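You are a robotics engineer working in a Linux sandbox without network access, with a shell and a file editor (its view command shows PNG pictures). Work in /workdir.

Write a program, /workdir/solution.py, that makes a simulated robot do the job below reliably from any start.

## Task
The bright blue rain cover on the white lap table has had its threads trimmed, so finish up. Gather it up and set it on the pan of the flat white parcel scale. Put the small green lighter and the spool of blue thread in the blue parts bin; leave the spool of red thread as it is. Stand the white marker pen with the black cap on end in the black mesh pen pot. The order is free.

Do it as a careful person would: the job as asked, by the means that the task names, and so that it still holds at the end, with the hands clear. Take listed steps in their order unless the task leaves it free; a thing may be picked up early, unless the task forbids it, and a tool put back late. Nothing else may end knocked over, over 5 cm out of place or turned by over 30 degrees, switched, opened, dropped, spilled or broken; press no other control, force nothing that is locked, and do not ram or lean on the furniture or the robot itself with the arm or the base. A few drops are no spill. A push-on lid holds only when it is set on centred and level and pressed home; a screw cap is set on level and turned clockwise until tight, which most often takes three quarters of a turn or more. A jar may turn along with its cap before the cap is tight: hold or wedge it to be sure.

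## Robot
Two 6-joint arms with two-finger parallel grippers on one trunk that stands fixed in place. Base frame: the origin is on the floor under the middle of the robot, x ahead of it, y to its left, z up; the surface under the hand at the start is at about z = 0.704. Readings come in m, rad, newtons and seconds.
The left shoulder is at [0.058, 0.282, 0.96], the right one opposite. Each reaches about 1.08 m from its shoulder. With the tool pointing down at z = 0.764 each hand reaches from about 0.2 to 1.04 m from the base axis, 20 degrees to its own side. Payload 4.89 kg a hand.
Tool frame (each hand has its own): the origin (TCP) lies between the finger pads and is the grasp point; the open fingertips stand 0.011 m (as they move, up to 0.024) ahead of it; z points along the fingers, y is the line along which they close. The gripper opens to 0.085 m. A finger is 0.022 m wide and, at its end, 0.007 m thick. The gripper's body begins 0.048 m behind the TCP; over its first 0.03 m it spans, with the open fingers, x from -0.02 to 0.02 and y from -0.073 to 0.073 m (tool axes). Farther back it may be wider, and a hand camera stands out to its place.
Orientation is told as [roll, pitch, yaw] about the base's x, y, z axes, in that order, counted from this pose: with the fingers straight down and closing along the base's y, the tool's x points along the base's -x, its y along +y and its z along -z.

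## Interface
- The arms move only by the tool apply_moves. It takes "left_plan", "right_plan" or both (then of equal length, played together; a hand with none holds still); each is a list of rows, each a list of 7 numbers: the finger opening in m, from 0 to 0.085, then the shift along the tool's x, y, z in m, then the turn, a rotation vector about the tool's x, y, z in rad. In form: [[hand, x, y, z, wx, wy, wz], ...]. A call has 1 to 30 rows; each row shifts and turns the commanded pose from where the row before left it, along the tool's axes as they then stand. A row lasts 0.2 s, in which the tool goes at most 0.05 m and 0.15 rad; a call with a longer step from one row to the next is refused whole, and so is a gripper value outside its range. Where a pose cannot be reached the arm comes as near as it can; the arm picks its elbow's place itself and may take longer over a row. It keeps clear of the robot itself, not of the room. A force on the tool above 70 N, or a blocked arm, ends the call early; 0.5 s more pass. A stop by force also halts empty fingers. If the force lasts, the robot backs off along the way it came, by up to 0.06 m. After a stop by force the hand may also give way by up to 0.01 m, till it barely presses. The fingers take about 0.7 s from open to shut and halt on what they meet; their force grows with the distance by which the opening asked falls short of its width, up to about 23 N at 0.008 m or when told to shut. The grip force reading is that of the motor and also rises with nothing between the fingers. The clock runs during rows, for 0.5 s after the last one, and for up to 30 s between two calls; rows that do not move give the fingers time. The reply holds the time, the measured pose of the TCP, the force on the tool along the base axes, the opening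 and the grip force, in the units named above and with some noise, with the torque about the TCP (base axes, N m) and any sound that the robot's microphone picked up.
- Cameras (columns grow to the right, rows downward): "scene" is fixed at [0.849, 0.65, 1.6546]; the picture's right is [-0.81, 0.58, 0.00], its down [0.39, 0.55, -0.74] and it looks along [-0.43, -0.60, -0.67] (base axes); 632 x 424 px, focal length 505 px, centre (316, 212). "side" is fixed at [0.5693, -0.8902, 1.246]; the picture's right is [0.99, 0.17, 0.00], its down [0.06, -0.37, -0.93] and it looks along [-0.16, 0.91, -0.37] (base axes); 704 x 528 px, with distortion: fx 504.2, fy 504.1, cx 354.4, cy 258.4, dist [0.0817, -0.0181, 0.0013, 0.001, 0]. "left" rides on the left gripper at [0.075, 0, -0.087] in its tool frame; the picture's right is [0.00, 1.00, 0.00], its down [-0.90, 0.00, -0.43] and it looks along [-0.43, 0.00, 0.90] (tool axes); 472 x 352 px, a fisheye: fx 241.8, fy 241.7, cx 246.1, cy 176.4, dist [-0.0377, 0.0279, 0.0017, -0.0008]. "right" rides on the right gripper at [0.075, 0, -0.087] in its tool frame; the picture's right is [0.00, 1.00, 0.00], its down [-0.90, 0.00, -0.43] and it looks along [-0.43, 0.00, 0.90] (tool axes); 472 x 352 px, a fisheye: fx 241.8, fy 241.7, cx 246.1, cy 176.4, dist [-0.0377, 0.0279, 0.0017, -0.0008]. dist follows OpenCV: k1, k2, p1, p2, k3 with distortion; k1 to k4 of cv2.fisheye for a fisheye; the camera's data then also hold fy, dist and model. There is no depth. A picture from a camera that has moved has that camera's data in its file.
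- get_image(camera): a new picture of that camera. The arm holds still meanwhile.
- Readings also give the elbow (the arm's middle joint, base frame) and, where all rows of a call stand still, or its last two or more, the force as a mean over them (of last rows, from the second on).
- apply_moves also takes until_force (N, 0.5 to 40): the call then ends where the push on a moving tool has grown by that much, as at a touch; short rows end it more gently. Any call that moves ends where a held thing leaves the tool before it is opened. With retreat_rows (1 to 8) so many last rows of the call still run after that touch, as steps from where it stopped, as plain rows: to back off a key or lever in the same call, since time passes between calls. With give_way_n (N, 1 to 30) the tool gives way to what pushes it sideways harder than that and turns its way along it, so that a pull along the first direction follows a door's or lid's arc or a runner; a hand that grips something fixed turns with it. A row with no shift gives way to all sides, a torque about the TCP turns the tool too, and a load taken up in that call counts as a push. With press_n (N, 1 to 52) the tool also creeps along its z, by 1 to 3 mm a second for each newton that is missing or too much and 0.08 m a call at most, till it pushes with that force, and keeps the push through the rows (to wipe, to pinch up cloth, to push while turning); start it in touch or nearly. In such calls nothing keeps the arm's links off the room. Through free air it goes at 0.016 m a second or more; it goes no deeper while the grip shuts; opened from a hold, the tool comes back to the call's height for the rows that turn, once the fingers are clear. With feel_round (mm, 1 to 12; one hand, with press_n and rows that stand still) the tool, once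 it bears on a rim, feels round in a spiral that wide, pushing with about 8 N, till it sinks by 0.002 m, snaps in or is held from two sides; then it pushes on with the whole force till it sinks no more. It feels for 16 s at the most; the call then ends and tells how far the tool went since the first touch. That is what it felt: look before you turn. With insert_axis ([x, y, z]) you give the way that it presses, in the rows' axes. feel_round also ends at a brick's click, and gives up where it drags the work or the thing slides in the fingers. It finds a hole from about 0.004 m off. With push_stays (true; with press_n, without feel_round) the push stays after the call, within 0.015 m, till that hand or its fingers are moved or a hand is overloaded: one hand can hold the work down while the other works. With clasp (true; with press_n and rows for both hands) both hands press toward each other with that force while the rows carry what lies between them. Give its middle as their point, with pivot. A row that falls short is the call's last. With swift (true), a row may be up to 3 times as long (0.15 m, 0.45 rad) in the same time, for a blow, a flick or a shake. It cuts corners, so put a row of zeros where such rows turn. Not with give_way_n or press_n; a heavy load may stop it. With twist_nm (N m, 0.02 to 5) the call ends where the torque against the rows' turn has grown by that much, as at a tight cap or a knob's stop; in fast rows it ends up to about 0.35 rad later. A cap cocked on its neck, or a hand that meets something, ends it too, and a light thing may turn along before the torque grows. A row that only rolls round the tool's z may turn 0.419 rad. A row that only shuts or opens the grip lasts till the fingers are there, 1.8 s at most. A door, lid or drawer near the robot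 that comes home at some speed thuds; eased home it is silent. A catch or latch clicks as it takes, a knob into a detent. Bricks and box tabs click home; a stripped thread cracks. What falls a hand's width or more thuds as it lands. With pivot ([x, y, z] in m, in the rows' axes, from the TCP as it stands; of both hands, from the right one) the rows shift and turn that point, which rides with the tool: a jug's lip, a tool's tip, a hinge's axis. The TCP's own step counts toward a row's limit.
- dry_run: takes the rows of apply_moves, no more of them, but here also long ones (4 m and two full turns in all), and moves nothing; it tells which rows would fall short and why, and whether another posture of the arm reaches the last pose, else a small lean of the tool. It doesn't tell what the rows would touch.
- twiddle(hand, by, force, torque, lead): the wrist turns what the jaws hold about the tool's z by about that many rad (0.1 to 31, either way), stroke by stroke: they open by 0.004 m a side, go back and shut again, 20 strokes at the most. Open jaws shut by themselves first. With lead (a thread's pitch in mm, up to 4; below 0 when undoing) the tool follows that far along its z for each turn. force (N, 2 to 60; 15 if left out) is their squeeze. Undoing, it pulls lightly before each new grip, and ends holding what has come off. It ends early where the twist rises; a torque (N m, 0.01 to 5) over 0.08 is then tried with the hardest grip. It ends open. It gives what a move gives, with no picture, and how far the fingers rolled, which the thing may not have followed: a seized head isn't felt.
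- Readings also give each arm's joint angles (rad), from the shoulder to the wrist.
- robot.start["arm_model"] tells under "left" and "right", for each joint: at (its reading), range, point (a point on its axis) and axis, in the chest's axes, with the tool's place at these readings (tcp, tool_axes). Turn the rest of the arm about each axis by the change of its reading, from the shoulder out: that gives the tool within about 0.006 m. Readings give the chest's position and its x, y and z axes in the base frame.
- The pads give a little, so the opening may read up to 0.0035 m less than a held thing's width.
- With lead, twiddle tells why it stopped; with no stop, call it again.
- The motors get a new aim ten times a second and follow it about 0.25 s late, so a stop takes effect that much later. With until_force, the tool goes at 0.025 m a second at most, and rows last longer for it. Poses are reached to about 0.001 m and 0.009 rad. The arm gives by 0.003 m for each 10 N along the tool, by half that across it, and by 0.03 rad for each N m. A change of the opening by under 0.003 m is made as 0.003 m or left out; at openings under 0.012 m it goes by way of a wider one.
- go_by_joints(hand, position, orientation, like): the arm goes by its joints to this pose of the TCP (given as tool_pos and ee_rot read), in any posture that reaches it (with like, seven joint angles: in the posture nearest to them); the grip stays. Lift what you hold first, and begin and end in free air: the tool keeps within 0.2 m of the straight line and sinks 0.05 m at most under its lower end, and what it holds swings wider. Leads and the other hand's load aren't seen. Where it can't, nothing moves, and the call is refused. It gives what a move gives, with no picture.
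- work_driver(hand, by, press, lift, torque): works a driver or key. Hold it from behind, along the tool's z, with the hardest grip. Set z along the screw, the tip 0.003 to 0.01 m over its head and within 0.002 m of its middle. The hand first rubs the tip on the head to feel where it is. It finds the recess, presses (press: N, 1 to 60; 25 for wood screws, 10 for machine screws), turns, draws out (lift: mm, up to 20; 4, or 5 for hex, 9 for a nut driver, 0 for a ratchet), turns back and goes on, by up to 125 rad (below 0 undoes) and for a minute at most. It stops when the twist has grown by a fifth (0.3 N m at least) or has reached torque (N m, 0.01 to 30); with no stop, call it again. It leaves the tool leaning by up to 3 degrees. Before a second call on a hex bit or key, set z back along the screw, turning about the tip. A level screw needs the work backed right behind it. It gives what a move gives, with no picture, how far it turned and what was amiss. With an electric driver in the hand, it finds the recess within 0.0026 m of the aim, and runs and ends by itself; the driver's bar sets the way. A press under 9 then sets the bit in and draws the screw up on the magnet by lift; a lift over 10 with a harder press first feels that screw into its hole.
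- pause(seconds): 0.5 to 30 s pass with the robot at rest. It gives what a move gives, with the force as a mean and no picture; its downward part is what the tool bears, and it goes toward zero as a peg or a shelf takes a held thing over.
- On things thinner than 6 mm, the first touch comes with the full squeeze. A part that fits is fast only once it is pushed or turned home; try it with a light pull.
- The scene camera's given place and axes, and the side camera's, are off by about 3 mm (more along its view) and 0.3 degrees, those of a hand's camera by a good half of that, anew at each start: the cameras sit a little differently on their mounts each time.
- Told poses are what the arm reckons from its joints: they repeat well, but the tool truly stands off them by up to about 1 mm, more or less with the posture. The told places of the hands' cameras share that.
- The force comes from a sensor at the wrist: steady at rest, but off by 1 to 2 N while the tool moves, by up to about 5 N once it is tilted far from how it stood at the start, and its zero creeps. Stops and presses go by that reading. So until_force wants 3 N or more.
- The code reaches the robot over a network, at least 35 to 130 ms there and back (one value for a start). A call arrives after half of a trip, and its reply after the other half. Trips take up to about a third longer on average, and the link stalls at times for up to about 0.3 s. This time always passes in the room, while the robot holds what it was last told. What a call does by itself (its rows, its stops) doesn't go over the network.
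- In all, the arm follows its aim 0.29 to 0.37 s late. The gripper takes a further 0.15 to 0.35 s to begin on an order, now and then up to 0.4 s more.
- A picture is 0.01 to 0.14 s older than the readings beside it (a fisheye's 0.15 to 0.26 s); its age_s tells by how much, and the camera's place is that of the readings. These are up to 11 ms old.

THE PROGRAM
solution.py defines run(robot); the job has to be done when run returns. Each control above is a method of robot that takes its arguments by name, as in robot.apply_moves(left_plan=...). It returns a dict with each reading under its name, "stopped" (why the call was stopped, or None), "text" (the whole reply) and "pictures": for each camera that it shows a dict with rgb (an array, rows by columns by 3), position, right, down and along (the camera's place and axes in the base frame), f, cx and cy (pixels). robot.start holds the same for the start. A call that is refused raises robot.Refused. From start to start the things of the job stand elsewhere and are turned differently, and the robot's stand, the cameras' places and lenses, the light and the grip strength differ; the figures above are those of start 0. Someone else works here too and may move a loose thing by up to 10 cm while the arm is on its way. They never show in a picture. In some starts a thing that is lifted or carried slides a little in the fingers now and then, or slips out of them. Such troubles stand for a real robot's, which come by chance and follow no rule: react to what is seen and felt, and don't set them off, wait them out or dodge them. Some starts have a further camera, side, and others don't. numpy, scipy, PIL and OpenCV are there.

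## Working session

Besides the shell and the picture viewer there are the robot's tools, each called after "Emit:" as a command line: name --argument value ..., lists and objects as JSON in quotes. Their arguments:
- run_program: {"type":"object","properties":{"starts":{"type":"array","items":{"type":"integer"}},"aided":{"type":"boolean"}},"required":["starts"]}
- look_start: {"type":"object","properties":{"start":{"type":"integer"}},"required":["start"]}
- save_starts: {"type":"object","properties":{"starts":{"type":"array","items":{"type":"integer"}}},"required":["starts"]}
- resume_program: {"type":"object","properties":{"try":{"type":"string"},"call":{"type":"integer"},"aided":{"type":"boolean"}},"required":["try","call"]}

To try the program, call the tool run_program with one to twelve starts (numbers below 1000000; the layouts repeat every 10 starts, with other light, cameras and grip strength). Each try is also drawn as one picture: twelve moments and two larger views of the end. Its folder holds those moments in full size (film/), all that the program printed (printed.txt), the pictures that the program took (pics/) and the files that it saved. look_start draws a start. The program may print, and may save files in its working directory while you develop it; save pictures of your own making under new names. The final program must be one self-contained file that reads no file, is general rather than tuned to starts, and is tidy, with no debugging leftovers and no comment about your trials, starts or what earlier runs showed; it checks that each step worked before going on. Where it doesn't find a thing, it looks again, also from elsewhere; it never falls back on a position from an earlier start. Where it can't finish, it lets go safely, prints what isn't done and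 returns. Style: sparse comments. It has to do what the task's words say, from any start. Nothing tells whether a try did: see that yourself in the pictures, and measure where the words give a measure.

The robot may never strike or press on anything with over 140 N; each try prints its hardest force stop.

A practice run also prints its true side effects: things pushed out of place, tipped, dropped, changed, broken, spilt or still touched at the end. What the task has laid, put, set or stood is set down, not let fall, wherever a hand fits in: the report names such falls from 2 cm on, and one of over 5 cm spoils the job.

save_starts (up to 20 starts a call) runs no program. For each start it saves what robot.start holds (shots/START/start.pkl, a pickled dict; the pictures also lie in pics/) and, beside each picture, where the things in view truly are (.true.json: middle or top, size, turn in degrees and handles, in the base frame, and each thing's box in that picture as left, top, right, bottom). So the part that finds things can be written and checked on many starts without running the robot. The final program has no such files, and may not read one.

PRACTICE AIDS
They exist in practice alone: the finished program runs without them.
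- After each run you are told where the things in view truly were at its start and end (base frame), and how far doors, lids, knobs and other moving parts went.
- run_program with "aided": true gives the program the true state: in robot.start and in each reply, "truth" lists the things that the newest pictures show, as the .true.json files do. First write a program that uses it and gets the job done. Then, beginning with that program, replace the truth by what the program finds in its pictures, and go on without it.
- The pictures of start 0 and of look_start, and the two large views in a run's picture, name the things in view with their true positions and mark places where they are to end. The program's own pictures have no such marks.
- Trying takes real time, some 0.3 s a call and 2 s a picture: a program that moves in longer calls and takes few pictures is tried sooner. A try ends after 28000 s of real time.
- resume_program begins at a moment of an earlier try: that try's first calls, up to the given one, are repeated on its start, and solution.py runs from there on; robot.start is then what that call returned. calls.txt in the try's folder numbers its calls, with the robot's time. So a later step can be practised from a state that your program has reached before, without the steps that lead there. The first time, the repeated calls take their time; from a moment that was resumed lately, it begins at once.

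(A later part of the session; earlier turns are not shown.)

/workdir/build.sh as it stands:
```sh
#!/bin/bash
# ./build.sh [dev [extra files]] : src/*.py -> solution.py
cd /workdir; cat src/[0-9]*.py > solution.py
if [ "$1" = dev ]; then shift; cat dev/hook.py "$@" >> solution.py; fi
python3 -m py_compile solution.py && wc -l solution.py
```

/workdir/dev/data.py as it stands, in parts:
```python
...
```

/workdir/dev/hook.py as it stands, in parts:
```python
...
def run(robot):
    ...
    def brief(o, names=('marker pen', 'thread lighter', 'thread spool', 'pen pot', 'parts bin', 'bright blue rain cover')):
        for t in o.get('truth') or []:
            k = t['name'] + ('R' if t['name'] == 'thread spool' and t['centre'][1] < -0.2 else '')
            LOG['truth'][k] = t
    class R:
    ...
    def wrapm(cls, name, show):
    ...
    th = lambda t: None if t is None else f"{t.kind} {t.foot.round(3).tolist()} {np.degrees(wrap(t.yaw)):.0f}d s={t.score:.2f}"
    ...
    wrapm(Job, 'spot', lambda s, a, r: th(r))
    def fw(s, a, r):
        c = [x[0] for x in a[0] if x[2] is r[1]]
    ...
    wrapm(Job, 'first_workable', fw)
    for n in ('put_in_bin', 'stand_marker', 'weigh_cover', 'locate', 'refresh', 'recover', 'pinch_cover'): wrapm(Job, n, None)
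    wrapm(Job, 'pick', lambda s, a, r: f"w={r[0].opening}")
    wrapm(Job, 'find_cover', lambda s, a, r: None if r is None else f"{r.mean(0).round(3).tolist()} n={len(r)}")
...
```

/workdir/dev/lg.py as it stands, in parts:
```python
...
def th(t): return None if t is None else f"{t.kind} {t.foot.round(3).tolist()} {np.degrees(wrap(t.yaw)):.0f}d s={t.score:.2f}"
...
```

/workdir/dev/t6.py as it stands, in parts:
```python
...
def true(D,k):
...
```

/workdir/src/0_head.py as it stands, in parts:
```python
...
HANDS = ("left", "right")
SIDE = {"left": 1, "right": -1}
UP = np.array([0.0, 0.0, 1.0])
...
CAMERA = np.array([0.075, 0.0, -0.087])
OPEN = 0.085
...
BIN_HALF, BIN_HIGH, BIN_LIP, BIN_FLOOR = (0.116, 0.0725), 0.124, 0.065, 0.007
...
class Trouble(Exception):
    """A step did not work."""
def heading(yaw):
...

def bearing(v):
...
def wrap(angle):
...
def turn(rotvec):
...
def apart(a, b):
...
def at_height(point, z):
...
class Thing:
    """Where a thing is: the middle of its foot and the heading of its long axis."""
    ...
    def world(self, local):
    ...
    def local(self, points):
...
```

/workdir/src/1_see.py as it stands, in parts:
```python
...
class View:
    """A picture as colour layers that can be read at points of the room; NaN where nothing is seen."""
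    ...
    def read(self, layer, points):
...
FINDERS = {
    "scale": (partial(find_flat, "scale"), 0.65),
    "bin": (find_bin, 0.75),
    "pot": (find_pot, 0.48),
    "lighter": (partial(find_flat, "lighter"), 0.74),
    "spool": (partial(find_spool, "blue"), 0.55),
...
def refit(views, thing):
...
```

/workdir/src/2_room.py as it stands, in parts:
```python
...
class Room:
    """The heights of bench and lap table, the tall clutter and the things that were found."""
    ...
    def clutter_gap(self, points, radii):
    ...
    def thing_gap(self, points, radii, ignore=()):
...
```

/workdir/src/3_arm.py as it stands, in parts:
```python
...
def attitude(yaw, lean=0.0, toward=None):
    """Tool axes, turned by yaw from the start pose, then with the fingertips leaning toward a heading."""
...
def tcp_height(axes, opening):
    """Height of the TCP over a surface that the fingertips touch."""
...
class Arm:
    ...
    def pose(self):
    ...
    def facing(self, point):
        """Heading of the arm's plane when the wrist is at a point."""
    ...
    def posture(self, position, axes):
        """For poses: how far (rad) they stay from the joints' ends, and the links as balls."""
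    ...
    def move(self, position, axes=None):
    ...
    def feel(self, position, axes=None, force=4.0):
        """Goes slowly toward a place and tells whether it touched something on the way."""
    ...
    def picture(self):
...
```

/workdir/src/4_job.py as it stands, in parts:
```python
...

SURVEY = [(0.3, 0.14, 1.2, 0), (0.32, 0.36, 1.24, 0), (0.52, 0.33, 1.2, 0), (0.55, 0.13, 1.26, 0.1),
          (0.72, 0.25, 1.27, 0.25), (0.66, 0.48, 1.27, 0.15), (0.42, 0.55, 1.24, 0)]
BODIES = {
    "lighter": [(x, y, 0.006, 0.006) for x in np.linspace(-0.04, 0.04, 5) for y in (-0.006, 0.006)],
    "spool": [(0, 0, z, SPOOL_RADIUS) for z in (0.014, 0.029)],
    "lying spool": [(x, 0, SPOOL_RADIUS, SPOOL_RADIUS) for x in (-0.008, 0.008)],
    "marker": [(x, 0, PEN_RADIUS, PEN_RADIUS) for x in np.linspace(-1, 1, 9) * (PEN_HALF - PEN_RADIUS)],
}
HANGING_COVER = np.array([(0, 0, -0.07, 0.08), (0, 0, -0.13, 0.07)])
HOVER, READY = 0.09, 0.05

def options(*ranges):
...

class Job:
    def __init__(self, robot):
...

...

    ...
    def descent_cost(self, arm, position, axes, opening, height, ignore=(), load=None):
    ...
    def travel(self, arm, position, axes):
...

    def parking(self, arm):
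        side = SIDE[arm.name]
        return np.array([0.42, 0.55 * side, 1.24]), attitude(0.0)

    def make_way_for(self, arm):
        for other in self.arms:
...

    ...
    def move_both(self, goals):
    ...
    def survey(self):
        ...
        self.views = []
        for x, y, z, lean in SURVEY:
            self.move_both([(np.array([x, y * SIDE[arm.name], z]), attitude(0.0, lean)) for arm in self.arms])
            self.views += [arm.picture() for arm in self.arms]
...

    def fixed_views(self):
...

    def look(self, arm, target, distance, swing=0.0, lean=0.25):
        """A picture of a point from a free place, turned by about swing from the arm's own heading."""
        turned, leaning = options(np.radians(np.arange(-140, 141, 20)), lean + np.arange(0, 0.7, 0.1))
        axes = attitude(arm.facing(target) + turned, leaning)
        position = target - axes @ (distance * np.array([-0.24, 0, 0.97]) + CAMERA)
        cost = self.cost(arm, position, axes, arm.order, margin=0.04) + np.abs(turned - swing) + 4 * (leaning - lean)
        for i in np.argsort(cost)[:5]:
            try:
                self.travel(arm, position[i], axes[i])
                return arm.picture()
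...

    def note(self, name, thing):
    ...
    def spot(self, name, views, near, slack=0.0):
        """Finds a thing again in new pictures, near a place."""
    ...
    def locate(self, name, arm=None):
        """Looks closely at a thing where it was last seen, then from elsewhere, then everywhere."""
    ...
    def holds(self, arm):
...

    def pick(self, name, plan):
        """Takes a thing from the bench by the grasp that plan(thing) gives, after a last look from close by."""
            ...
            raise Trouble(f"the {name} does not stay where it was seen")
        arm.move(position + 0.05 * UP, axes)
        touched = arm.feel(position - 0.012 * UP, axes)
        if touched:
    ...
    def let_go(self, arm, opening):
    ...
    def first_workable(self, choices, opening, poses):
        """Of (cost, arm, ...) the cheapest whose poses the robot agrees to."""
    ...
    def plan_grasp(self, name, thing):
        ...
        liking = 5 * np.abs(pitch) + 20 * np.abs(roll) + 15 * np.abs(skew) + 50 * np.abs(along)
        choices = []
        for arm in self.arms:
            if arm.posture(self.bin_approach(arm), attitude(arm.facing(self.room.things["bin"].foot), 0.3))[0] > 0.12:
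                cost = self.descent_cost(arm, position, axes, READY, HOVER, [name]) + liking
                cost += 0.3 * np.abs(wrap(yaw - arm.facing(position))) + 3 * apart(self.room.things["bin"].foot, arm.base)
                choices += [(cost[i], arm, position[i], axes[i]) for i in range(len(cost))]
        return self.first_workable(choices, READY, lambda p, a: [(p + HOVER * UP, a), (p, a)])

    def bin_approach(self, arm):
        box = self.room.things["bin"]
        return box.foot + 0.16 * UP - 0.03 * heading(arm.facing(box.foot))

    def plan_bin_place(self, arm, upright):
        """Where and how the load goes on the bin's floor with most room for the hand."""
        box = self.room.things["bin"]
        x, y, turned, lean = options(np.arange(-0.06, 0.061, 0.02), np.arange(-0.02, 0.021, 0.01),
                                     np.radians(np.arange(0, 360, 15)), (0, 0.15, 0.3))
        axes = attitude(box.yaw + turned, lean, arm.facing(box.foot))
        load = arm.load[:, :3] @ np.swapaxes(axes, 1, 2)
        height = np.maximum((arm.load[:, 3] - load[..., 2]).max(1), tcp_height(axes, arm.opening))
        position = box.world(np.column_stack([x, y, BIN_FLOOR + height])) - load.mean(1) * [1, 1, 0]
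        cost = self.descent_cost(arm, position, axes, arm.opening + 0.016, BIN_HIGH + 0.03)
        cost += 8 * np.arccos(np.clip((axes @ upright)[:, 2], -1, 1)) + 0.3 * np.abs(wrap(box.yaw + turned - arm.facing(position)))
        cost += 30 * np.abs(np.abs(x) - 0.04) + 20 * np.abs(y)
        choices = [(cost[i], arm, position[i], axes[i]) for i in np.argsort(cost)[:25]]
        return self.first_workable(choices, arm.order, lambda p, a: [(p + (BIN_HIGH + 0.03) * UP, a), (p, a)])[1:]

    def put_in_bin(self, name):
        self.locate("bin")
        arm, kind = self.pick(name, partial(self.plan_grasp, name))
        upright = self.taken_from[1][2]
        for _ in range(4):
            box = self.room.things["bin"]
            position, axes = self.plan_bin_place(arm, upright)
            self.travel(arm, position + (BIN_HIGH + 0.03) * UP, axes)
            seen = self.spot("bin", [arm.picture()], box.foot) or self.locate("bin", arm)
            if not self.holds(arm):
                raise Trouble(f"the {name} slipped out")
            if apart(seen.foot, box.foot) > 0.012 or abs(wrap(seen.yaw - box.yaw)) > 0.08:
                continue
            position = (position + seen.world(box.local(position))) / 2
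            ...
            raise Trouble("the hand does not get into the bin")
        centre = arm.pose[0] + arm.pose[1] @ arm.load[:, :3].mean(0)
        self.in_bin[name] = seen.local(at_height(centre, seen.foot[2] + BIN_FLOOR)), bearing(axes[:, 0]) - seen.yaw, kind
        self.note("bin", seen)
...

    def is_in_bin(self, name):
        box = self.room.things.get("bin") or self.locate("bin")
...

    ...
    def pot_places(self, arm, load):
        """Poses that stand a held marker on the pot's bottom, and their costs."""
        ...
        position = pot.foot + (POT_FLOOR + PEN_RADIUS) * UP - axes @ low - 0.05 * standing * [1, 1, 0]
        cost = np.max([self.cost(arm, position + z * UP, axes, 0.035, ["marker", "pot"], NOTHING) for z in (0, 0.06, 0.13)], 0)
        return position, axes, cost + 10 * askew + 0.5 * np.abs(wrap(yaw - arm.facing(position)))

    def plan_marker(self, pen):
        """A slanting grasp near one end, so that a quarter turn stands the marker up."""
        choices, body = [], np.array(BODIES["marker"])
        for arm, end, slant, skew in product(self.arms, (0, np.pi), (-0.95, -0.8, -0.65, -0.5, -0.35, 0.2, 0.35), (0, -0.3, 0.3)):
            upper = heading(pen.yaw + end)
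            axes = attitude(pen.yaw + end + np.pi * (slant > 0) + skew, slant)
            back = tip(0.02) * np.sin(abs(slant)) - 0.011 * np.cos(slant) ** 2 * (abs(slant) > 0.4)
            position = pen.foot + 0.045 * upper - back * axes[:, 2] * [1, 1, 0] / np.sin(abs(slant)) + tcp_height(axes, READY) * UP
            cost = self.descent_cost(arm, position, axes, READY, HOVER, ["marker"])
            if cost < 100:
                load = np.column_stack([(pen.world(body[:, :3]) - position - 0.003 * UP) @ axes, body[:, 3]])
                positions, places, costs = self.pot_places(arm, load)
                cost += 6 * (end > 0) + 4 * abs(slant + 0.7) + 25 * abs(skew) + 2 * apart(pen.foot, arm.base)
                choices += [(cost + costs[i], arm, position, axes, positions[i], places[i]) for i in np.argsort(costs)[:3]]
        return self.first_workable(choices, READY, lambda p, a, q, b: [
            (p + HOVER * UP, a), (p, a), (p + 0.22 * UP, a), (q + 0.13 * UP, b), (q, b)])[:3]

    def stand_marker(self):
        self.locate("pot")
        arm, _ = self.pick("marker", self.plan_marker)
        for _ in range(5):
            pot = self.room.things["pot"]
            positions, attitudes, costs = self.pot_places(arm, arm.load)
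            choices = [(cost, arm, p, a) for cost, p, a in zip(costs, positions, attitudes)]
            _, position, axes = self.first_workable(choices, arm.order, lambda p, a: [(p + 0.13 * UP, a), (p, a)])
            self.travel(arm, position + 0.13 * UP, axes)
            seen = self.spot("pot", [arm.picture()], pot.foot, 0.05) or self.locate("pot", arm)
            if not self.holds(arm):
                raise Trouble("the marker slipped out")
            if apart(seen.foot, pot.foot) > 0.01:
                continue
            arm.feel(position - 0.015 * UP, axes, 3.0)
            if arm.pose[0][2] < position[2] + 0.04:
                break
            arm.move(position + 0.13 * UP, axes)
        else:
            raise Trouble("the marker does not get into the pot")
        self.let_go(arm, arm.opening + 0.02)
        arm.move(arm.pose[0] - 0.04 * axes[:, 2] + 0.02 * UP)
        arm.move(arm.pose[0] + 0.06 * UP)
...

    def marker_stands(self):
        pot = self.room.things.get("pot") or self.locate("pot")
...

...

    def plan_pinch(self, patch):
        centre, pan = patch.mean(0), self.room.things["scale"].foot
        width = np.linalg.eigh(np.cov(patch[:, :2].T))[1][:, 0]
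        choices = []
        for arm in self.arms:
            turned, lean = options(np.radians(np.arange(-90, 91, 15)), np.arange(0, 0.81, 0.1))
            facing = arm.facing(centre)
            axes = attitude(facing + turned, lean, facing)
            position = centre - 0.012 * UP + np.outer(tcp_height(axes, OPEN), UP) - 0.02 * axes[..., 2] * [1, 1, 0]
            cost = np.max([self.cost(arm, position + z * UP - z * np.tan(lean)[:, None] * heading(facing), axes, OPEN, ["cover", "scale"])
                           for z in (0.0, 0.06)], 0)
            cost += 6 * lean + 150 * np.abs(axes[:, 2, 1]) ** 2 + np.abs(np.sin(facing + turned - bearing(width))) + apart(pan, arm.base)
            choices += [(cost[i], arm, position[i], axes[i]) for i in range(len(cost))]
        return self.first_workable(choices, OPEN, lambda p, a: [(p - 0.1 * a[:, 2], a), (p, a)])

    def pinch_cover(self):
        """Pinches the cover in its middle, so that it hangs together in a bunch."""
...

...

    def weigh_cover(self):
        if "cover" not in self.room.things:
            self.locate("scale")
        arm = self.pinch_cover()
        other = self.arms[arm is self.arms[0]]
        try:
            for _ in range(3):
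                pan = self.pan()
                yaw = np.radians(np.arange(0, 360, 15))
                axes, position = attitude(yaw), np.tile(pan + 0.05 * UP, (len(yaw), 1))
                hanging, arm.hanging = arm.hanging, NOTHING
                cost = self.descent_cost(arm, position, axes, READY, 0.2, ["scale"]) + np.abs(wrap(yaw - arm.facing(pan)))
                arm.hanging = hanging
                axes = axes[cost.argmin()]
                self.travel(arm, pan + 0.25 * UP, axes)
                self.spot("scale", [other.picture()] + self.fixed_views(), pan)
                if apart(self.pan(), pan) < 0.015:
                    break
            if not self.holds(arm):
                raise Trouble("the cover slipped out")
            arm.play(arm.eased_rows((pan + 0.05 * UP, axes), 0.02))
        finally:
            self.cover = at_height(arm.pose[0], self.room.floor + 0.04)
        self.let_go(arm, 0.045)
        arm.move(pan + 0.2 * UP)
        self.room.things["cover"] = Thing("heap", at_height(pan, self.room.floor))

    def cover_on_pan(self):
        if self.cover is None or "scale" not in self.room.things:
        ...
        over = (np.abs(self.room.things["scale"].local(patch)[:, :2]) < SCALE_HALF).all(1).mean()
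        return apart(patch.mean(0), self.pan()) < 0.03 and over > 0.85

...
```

```bash
cd /workdir; cat > /tmp/ed.py <<'E'
def sub(f,a,b,cnt=1):
    s=open(f).read(); assert s.count(a)>=1,(f,a); open(f,'w').write(s.replace(a,b,cnt))
def between(f,a,b,new):
    s=open(f).read(); i=s.index(a); j=s.index(b,i); open(f,'w').write(s[:i]+new+s[j:])
E
cp /tmp/ed.py dev/ed.py; python3 - <<'E'
exec(open('dev/ed.py').read())
f='src/4_job.py'
between(f,'    def look(self','        for i in np.argsort(cost)[:5]','''    def look(self, arm, target, distance, swing=0.0, lean=0.25):
        """A picture of a point from a free place, past any load, turned by about swing from the arm's own heading."""
        turned, leaning, aside = options(np.radians(np.arange(-140, 141, 20)), lean + np.arange(-0.3, 0.7, 0.1),
                                         (-0.35, 0.35) if len(arm.load) else (0,))
        axes = attitude(arm.facing(target) + turned, leaning)
        sight = np.array([-0.24, 0, 0.97]) + np.outer(aside, [0, 1, 0])
        position = target - np.einsum("nij,nj->ni", axes, distance * sight + CAMERA)
        cost = self.cost(arm, position, axes, arm.order, margin=0.04) + np.abs(turned - swing) + 4 * np.abs(leaning - lean)
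''')
between(f,'    def pick(self','        arm.move(position + 0.05 * UP, axes)\n        touched','''    def approach(self, name, plan, height):
        """Brings a hand over the pose that plan(thing) gives, till a last look shows the thing where it was."""
        steady = False
        for _ in range(4):
            thing = self.room.things[name]
            arm, position, axes = plan(thing)
            self.travel(arm, position + height * UP, axes)
            seen = refit([arm.picture()], thing)
            if (seen.score > FINDERS[name][1] and apart(seen.foot, thing.foot) < 0.01
                    and abs(wrap(seen.yaw - thing.yaw)) < 0.08):
                return arm, position, axes, seen
            if steady:
                return arm, position, axes, thing
            steady = apart(self.locate(name, arm).foot, thing.foot) < 0.008
        raise Trouble(f"the {name} does not stay where it was seen")

    def pick(self, name, plan):
        """Takes a thing from the bench by the grasp that plan(thing) gives."""
        self.locate(name)
        for arm in self.arms:
            arm.order = READY
        arm, position, axes, seen = self.approach(name, plan, HOVER)
        thing = self.room.things[name]
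        position, axes = seen.world(thing.local(position)), turn(UP * (seen.yaw - thing.yaw)) @ axes
''')
between(f,'        choices = []\n        for arm in self.arms:\n            if arm.posture(self.bin_approach','        centre = arm.pose[0] + arm.pose[1] @ arm.load','''        choices = []
        for arm in self.arms:
            cost = self.descent_cost(arm, position, axes, READY, HOVER, [name]) + liking
            cost += 0.3 * np.abs(wrap(yaw - arm.facing(position))) + 3 * apart(self.room.things["bin"].foot, arm.base)
            cost += self.bin_places(arm, np.array([(0, 0, 0.012, 0.012)]), 0.028, -UP)[2].min()
            choices += [(cost[i], arm, position[i], axes[i]) for i in range(len(cost))]
        return self.first_workable(choices, READY, lambda p, a: [(p + HOVER * UP, a), (p, a)])

    def bin_places(self, arm, load, width, upright):
        """Poses that put a load on the bin's floor, about as it stood, with most room for the hand, and their costs."""
        box = self.room.things["bin"]
        x, y, yaw, lean, toward = options(np.arange(-0.06, 0.061, 0.02), np.arange(-0.02, 0.021, 0.01),
                                          box.yaw + np.radians(np.arange(0, 360, 15)), np.arange(-0.45, 0.46, 0.15),
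                                          arm.facing(box.foot) + np.array([0, np.pi / 2]))
        axes = attitude(yaw, lean, toward)
        balls = load[:, :3] @ np.swapaxes(axes, 1, 2)
        height = np.maximum((load[:, 3] - balls[..., 2]).max(1), tcp_height(axes, width))
        position = box.world(np.column_stack([x, y, BIN_FLOOR + height])) - balls.mean(1) * [1, 1, 0]
        liking = (10 * np.arccos(np.clip((axes @ upright)[:, 2], -1, 1)) + 0.3 * np.abs(wrap(yaw - arm.facing(position)))
                  + 20 * np.abs(np.abs(x) - 0.04) + 20 * np.abs(y))
        best = np.argsort(self.cost(arm, position, axes, width + RELEASE, load=load) + liking)[:200]
        position, axes = position[best], axes[best]
        return position, axes, self.descent_cost(arm, position, axes, width + RELEASE, OVER_BIN, load=load) + liking[best]

    def put_in_bin(self, name):
        def plan(_):
            places = self.bin_places(arm, arm.load, arm.opening, self.taken_from[1][2])
            return self.first_workable([(cost, arm, p, a) for p, a, cost in zip(*places)], arm.order,
                                       lambda p, a: [(p + OVER_BIN * UP, a), (p, a)])

        self.locate("bin")
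        arm, kind = self.pick(name, partial(self.plan_grasp, name))
        for _ in range(3):
            _, position, axes, _ = self.approach("bin", plan, OVER_BIN)
            if not self.holds(arm):
                raise Trouble(f"the {name} slipped out")
            arm.feel(position - 0.02 * UP, axes)
            if arm.pose[0][2] < position[2] + 0.015:
                break
            arm.move(position + OVER_BIN * UP, axes)
            self.locate("bin", arm)
        else:
            raise Trouble("the hand does not get into the bin")
        box = self.room.things["bin"]
''')
between(f,'        self.in_bin[name] = seen.local','    def is_in_bin','''        self.in_bin[name] = box.local(at_height(centre, box.foot[2] + BIN_FLOOR)), bearing(axes[:, 0]) - box.yaw, kind
        self.note("bin", box)
        self.let_go(arm, arm.opening + RELEASE)
        arm.move(position + OVER_BIN * UP, axes)

''')
sub(f,'HOVER, READY = 0.09, 0.05','HOVER, OVER_BIN, OVER_POT = 0.09, 0.15, 0.125\nREADY, RELEASE = 0.05, 0.016')
between(f,'    def plan_marker(self','    def marker_stands','''    def plan_marker(self, pen):
        """A slanting grasp near one end, so that less than a quarter turn stands the marker up."""
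        end, slant, skew = options((0, np.pi), (-0.8, -0.65, -0.5, -0.35, -0.2, 0.2, 0.35, 0.5, 0.65), (0, -0.3, 0.3))
        axes = attitude(pen.yaw + end + np.pi * (slant > 0) + skew, slant)
        position = (pen.foot + 0.045 * heading(pen.yaw + end) - 0.013 * axes[..., 2] * [1, 1, 0]
                    + np.outer(tcp_height(axes, READY), UP))
        liking = 1.5 * (end > 0) + 4 * np.abs(np.abs(slant) - 0.6) + 25 * np.abs(skew)
        choices, body = [], np.array(BODIES["marker"])
        for arm in self.arms:
            cost = self.descent_cost(arm, position, axes, READY, HOVER, ["marker"]) + liking + 3 * apart(pen.foot, arm.base)
            for i in np.flatnonzero(cost < 100):
                load = np.column_stack([(pen.world(body[:, :3]) - position[i] - 0.003 * UP) @ axes[i], body[:, 3]])
                places = sorted(zip(*self.pot_places(arm, load)), key=lambda place: place[2])[:3]
                choices += [(cost[i] + more, arm, position[i], axes[i], q, b) for q, b, more in places]
        return self.first_workable(choices, READY, lambda p, a, q, b: [
            (p + HOVER * UP, a), (p, a), (p + 0.22 * UP, a), (q + OVER_POT * UP, b), (q, b)])[:3]

    def stand_marker(self):
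        self.locate("pot")
        arm, _ = self.pick("marker", self.plan_marker)
        for _ in range(3):
            pot = self.locate("pot", arm)
            choices = [(cost, arm, p, a) for p, a, cost in zip(*self.pot_places(arm, arm.load))]
            _, position, axes = self.first_workable(choices, arm.order, lambda p, a: [(p + OVER_POT * UP, a), (p, a)])
            self.travel(arm, position + OVER_POT * UP, axes)
            if not self.holds(arm):
                raise Trouble("the marker slipped out")
            arm.feel(position - 0.02 * UP, axes, 3.0)
            if arm.pose[0][2] < position[2] + 0.04:
                break
            arm.move(position + OVER_POT * UP, axes)
        else:
            raise Trouble("the marker does not get into the pot")
        self.let_go(arm, arm.opening + 0.02)
        arm.move(arm.pose[0] - 0.04 * axes[:, 2] + 0.02 * UP)
        arm.move(arm.pose[0] + 0.06 * UP)
        self.room.things["marker"] = Thing("standing marker", pot.foot)

''')
sub(f,'for z in (0, 0.06, 0.13)]','for z in (0, 0.06, OVER_POT)]')
between(f,'    def plan_pinch(self','    def pinch_cover','''    def plan_pinch(self, patch):
        """The fingers close along the cover's length, which folds its ends together."""
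        centre, pan = patch.mean(0), self.room.things["scale"].foot
        width = np.linalg.eigh(np.cov(patch[:, :2].T))[1][:, 0]
        yaw, lean = options(np.radians(np.arange(0, 360, 10)), np.arange(-0.8, 0.61, 0.1))
        axes = attitude(yaw, lean)
        position = centre - 0.012 * UP + np.outer(tcp_height(axes, OPEN), UP) - 0.02 * axes[..., 2] * [1, 1, 0]
        choices = []
        for arm in self.arms:
            cost = self.cost(arm, position - 0.07 * axes[..., 2] + 0.02 * UP, axes, OPEN, ["cover", "scale"])
            cost += 100 * (arm.posture(position, axes)[0] < 0.3) + 0.3 * np.abs(wrap(yaw - arm.facing(centre)))
            cost += 5 * np.abs(lean) + 8 * np.sin(yaw - bearing(width)) ** 2 + apart(pan, arm.base)
            choices += [(cost[i], arm, position[i], axes[i]) for i in range(len(cost))]
        return self.first_workable(choices, OPEN, lambda p, a: [(p - 0.15 * a[:, 2], a), (p, a)])

''')
between(f,'    def weigh_cover','    def cover_on_pan','''    def weigh_cover(self):
        """Lowers the hanging cover on to the pan with a twirl, which draws its folds in."""
        if "cover" not in self.room.things:
            self.locate("scale")
        arm = self.pinch_cover()
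        other = self.arms[arm is self.arms[0]]
        try:
            for _ in range(3):
                pan = self.pan()
                yaw = arm.facing(pan)
                self.travel(arm, pan + 0.24 * UP, attitude(yaw - TWIRL / 2))
                self.spot("scale", [other.picture()] + self.fixed_views(), pan)
                if apart(self.pan(), pan) < 0.02:
                    break
            if not self.holds(arm):
                raise Trouble("the cover slipped out")
            arm.move(pan + 0.12 * UP)
            arm.move(pan + 0.05 * UP, attitude(yaw + TWIRL / 2))
        finally:
            self.cover = at_height(arm.pose[0], self.room.floor + 0.04)
        self.let_go(arm, 0.045)
        arm.move(pan + 0.2 * UP)
        self.room.things["cover"] = Thing("heap", at_height(pan, self.room.floor))

''')
sub(f,'READY, RELEASE = 0.05, 0.016','READY, RELEASE, TWIRL = 0.05, 0.016, 2.5')
sub(f,'< 0.03 and over > 0.85','< 0.025 and over > 0.88')
sub(f,"        return apart(patch.mean(0), self.pan()) < 0.025","        print('DEV cover', apart(patch.mean(0), self.pan()), over, len(patch))\n        return apart(patch.mean(0), self.pan()) < 0.025")
f='dev/hook.py'
sub(f,"    wrapm(Job, 'pick',","    wrapm(Job, 'approach', lambda s, a, r: th(r[3]))\n    wrapm(Job, 'pick',")
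sub(f,"            LOG['truth'][k] = t","""            old = LOG['truth'].get(k); LOG['truth'][k] = t
            if old and k in names and 'centre' in t and np.linalg.norm(np.subtract(t['centre'], old['centre'])) > 0.004 and t['centre'][2] < 0.77:
                print(f"   [{st['n']}] TRUE {k}: {old['centre']} -> {t['centre']} tilt {t.get('tilt')}")""")
sub(f,"('R' if t['name'] == 'thread spool' and t['centre'][1] < -0.2 else '')","('R' if t['name'] == 'thread spool' and t['centre'][1] < -0.17 else '')")
E
./build.sh dev
cat > dev/plan_test.py <<'E'
exec(open('/workdir/dev/lg.py').read())
from t6 import true
from data import load
import os
class FakeRobot:
    class Refused(Exception): pass
    def __init__(s,start): s.start=start
    def dry_run(s,**k): return {'text':'ok'}
def mkjob(s):
    D=load(s); J=Job(FakeRobot(D['start']))
    fn=f'/tmp/room{s}.pkl'
    if not os.path.exists(fn): pickle.dump(Room([View(P) for P in D['survey']+[D['start']['pictures'][c] for c in HANDS]]).__dict__,open(fn,'wb'))
    J.room=Room.__new__(Room); J.room.__dict__=pickle.load(open(fn,'rb')); J.room.floor=0.7
    for k in FINDERS:
        t=true(D,k); J.room.things[k]=Thing('spool' if 'spool' in k else k,at_height(t,0.7),t[3]*('spool' not in k))
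    J.make_way_for=lambda a:None
    def fw(ch,o,poses):
        c=min(ch,key=lambda c:c[0]); J.last=c; return c[1:]
    J.first_workable=fw
    return D,J
def desc(J,c,o,ign=(),load=None):
    a,p,ax=c[1:4]; pts,r=a.balls(p,ax,o,load)
    return f"{c[0]:5.1f} {a.name[0]} tilt {np.arccos(-ax[2,2]):.2f} xz {ax[2,0]:+.2f} sl {a.posture(p,ax)[0]:.2f} gap {1000*J.room.thing_gap(pts,r,ign):.0f} tall {1000*J.room.clutter_gap(pts,r):.0f}"
if __name__=='__main__':
  for s in range(20,30):
    D,J=mkjob(s); T=J.room.things; t0=time.time()
    for n in ('lighter','spool'):
        a,p,ax=J.plan_grasp(n,T[n]); c=J.last; b=np.array(BODIES[n]); ld=np.column_stack([(T[n].world(b[:,:3])-p-0.004*UP)@ax,b[:,3]])
        P,A,C=J.bin_places(a,ld,0.026,ax[2]); i=C.argmin()
        print(s,n[:5],desc(J,c,READY,[n]),'| bin',desc(J,(C[i],a,P[i],A[i]),0.042,(),ld))
    J.plan_marker(T['marker']); c=J.last
    print(s,'pen  ',desc(J,c,READY,['marker']),'| pot',desc(J,(0,c[1],c[4],c[5]),0.035,['marker','pot']),f'{time.time()-t0:.1f}s')
E
python3 dev/plan_test.py
```

```text
1333 solution.py
20 light  11.6 r tilt 0.00 xz +0.00 sl 0.80 gap 21 tall 136 | bin   8.3 r tilt 0.30 xz +0.24 sl 0.76 gap 10 tall 184
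20 spool  11.0 r tilt 0.00 xz +0.00 sl 0.80 gap 18 tall 269 | bin   7.5 r tilt 0.15 xz +0.05 sl 0.79 gap 9 tall 181
20 pen     6.3 l tilt 0.20 xz +0.20 sl 0.78 gap 16 tall 163 | pot   0.0 l tilt 1.22 xz -0.94 sl 0.78 gap 34 tall 240 2.0s
21 light  10.1 r tilt 0.00 xz +0.00 sl 0.80 gap 32 tall 244 | bin   6.7 r tilt 0.30 xz +0.29 sl 0.53 gap 12 tall 188
21 spool  10.2 r tilt 0.00 xz +0.00 sl 0.74 gap 19 tall 70 | bin   7.6 r tilt 0.15 xz +0.13 sl 0.79 gap 10 tall 185
21 pen     3.7 r tilt 0.50 xz -0.48 sl 0.60 gap 37 tall 157 | pot   0.0 r tilt 1.07 xz +0.88 sl 0.63 gap 72 tall 279 2.1s
22 light  10.9 r tilt 0.00 xz +0.00 sl 0.80 gap 33 tall 226 | bin   6.1 r tilt 0.45 xz +0.36 sl 0.70 gap 16 tall 140
22 spool  10.9 r tilt 0.00 xz +0.00 sl 0.80 gap 24 tall 181 | bin   7.7 r tilt 0.15 xz +0.05 sl 0.80 gap 9 tall 156
22 pen     5.8 r tilt 0.65 xz -0.61 sl 0.32 gap 12 tall 304 | pot   0.0 r tilt 0.92 xz +0.80 sl 0.56 gap 107 tall 281 2.0s
23 light  10.4 r tilt 0.00 xz +0.00 sl 0.80 gap 32 tall 236 | bin   7.0 r tilt 0.30 xz +0.29 sl 0.62 gap 12 tall 213
23 spool  10.0 r tilt 0.00 xz +0.00 sl 0.80 gap 75 tall 104 | bin   7.6 r tilt 0.15 xz +0.13 sl 0.79 gap 10 tall 246
23 pen     4.9 l tilt 0.50 xz +0.48 sl 0.59 gap 17 tall 204 | pot   0.0 l tilt 1.07 xz -0.88 sl 0.79 gap 84 tall 283 2.2s
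24 light  11.2 l tilt 0.00 xz +0.00 sl 0.80 gap 35 tall 316 | bin   3.8 l tilt 0.30 xz +0.29 sl 0.80 gap 17 tall 388
24 spool  10.1 l tilt 0.00 xz +0.00 sl 0.80 gap 49 tall 442 | bin   8.2 l tilt 0.15 xz -0.07 sl 0.79 gap 9 tall 400
24 pen     4.1 l tilt 0.65 xz +0.61 sl 0.53 gap 35 tall 298 | pot   0.0 l tilt 0.92 xz -0.80 sl 0.79 gap 114 tall 207 2.0s
25 light  10.0 l tilt 0.00 xz +0.00 sl 0.74 gap 33 tall 375 | bin   5.8 l tilt 0.30 xz +0.29 sl 0.76 gap 13 tall 429
25 spool   9.5 l tilt 0.00 xz +0.00 sl 0.80 gap 25 tall 410 | bin   6.8 l tilt 0.15 xz +0.13 sl 0.80 gap 10 tall 501
25 pen     2.6 l tilt 0.65 xz +0.61 sl 0.59 gap 34 tall 323 | pot   0.0 l tilt 0.92 xz -0.80 sl 0.69 gap 147 tall 249 2.0s
26 light  11.6 r tilt 0.00 xz +0.00 sl 0.80 gap 23 tall 127 | bin   4.6 r tilt 0.00 xz +0.00 sl 0.80 gap 11 tall 129
26 spool  10.2 r tilt 0.00 xz +0.00 sl 0.80 gap 35 tall 164 | bin   7.5 r tilt 0.15 xz +0.13 sl 0.79 gap 9 tall 154
26 pen     3.2 r tilt 0.50 xz +0.48 sl 0.59 gap 45 tall 63 | pot   0.0 r tilt 1.07 xz -0.88 sl 0.43 gap 67 tall 252 2.0s
27 light  10.5 l tilt 0.00 xz +0.00 sl 0.80 gap 85 tall 235 | bin   7.2 l tilt 0.45 xz +0.39 sl 0.70 gap 14 tall 543
27 spool  10.2 l tilt 0.00 xz +0.00 sl 0.80 gap 35 tall 470 | bin   7.5 l tilt 0.15 xz +0.03 sl 0.78 gap 10 tall 548
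27 pen     2.4 r tilt 0.65 xz +0.61 sl 0.75 gap 99 tall 271 | pot   0.0 r tilt 0.92 xz -0.80 sl 0.44 gap 107 tall 188 1.9s
28 light  10.0 l tilt 0.00 xz +0.00 sl 0.80 gap 50 tall 362 | bin   7.2 l tilt 0.45 xz +0.32 sl 0.70 gap 13 tall 341
28 spool  10.1 l tilt 0.00 xz +0.00 sl 0.80 gap 24 tall 151 | bin   7.4 l tilt 0.15 xz +0.13 sl 0.79 gap 9 tall 344
28 pen     3.6 r tilt 0.65 xz -0.61 sl 0.41 gap 127 tall 122 | pot   0.0 r tilt 0.92 xz +0.80 sl 0.80 gap 125 tall 188 1.8s
29 light  10.1 l tilt 0.00 xz +0.00 sl 0.80 gap 20 tall 355 | bin   6.7 l tilt 0.30 xz +0.29 sl 0.80 gap 12 tall 429
29 spool   9.7 l tilt 0.00 xz +0.00 sl 0.80 gap 24 tall 239 | bin   7.2 l tilt 0.45 xz +0.43 sl 0.70 gap 14 tall 383
29 pen     3.9 l tilt 0.50 xz -0.48 sl 0.68 gap 29 tall 220 | pot   0.0 l tilt 1.07 xz +0.88 sl 0.80 gap 87 tall 119 2.3s
```

```bash
cd /workdir; python3 - <<'E'
exec(open('dev/ed.py').read())
f='src/4_job.py'
between(f,'SURVEY = ','BODIES','''SURVEY = [(0.3, 0.14, 1.2, 0), (0.32, 0.36, 1.24, 0), (0.42, 0.55, 1.24, 0), (0.52, 0.33, 1.2, 0),
          (0.55, 0.13, 1.26, 0.1), (0.72, 0.25, 1.27, 0.25), (0.6, 0.52, 1.32, 0.15)]
''')
between(f,'    def parking(self','    def make_way_for','''    def parking(self, arm):
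        return lookout(arm, *SURVEY[-1])

''')
sub(f,'''class Job:''','''def lookout(arm, x, y, z, lean):
    return np.array([x, y * SIDE[arm.name], z]), attitude(0.0, lean)


class Job:''')
sub(f,'''        for x, y, z, lean in SURVEY:
            self.move_both([(np.array([x, y * SIDE[arm.name], z]), attitude(0.0, lean)) for arm in self.arms])''','''        for stop in SURVEY:
            self.move_both([lookout(arm, *stop) for arm in self.arms])''')
E
./build.sh dev
```

```text
1336 solution.py
```

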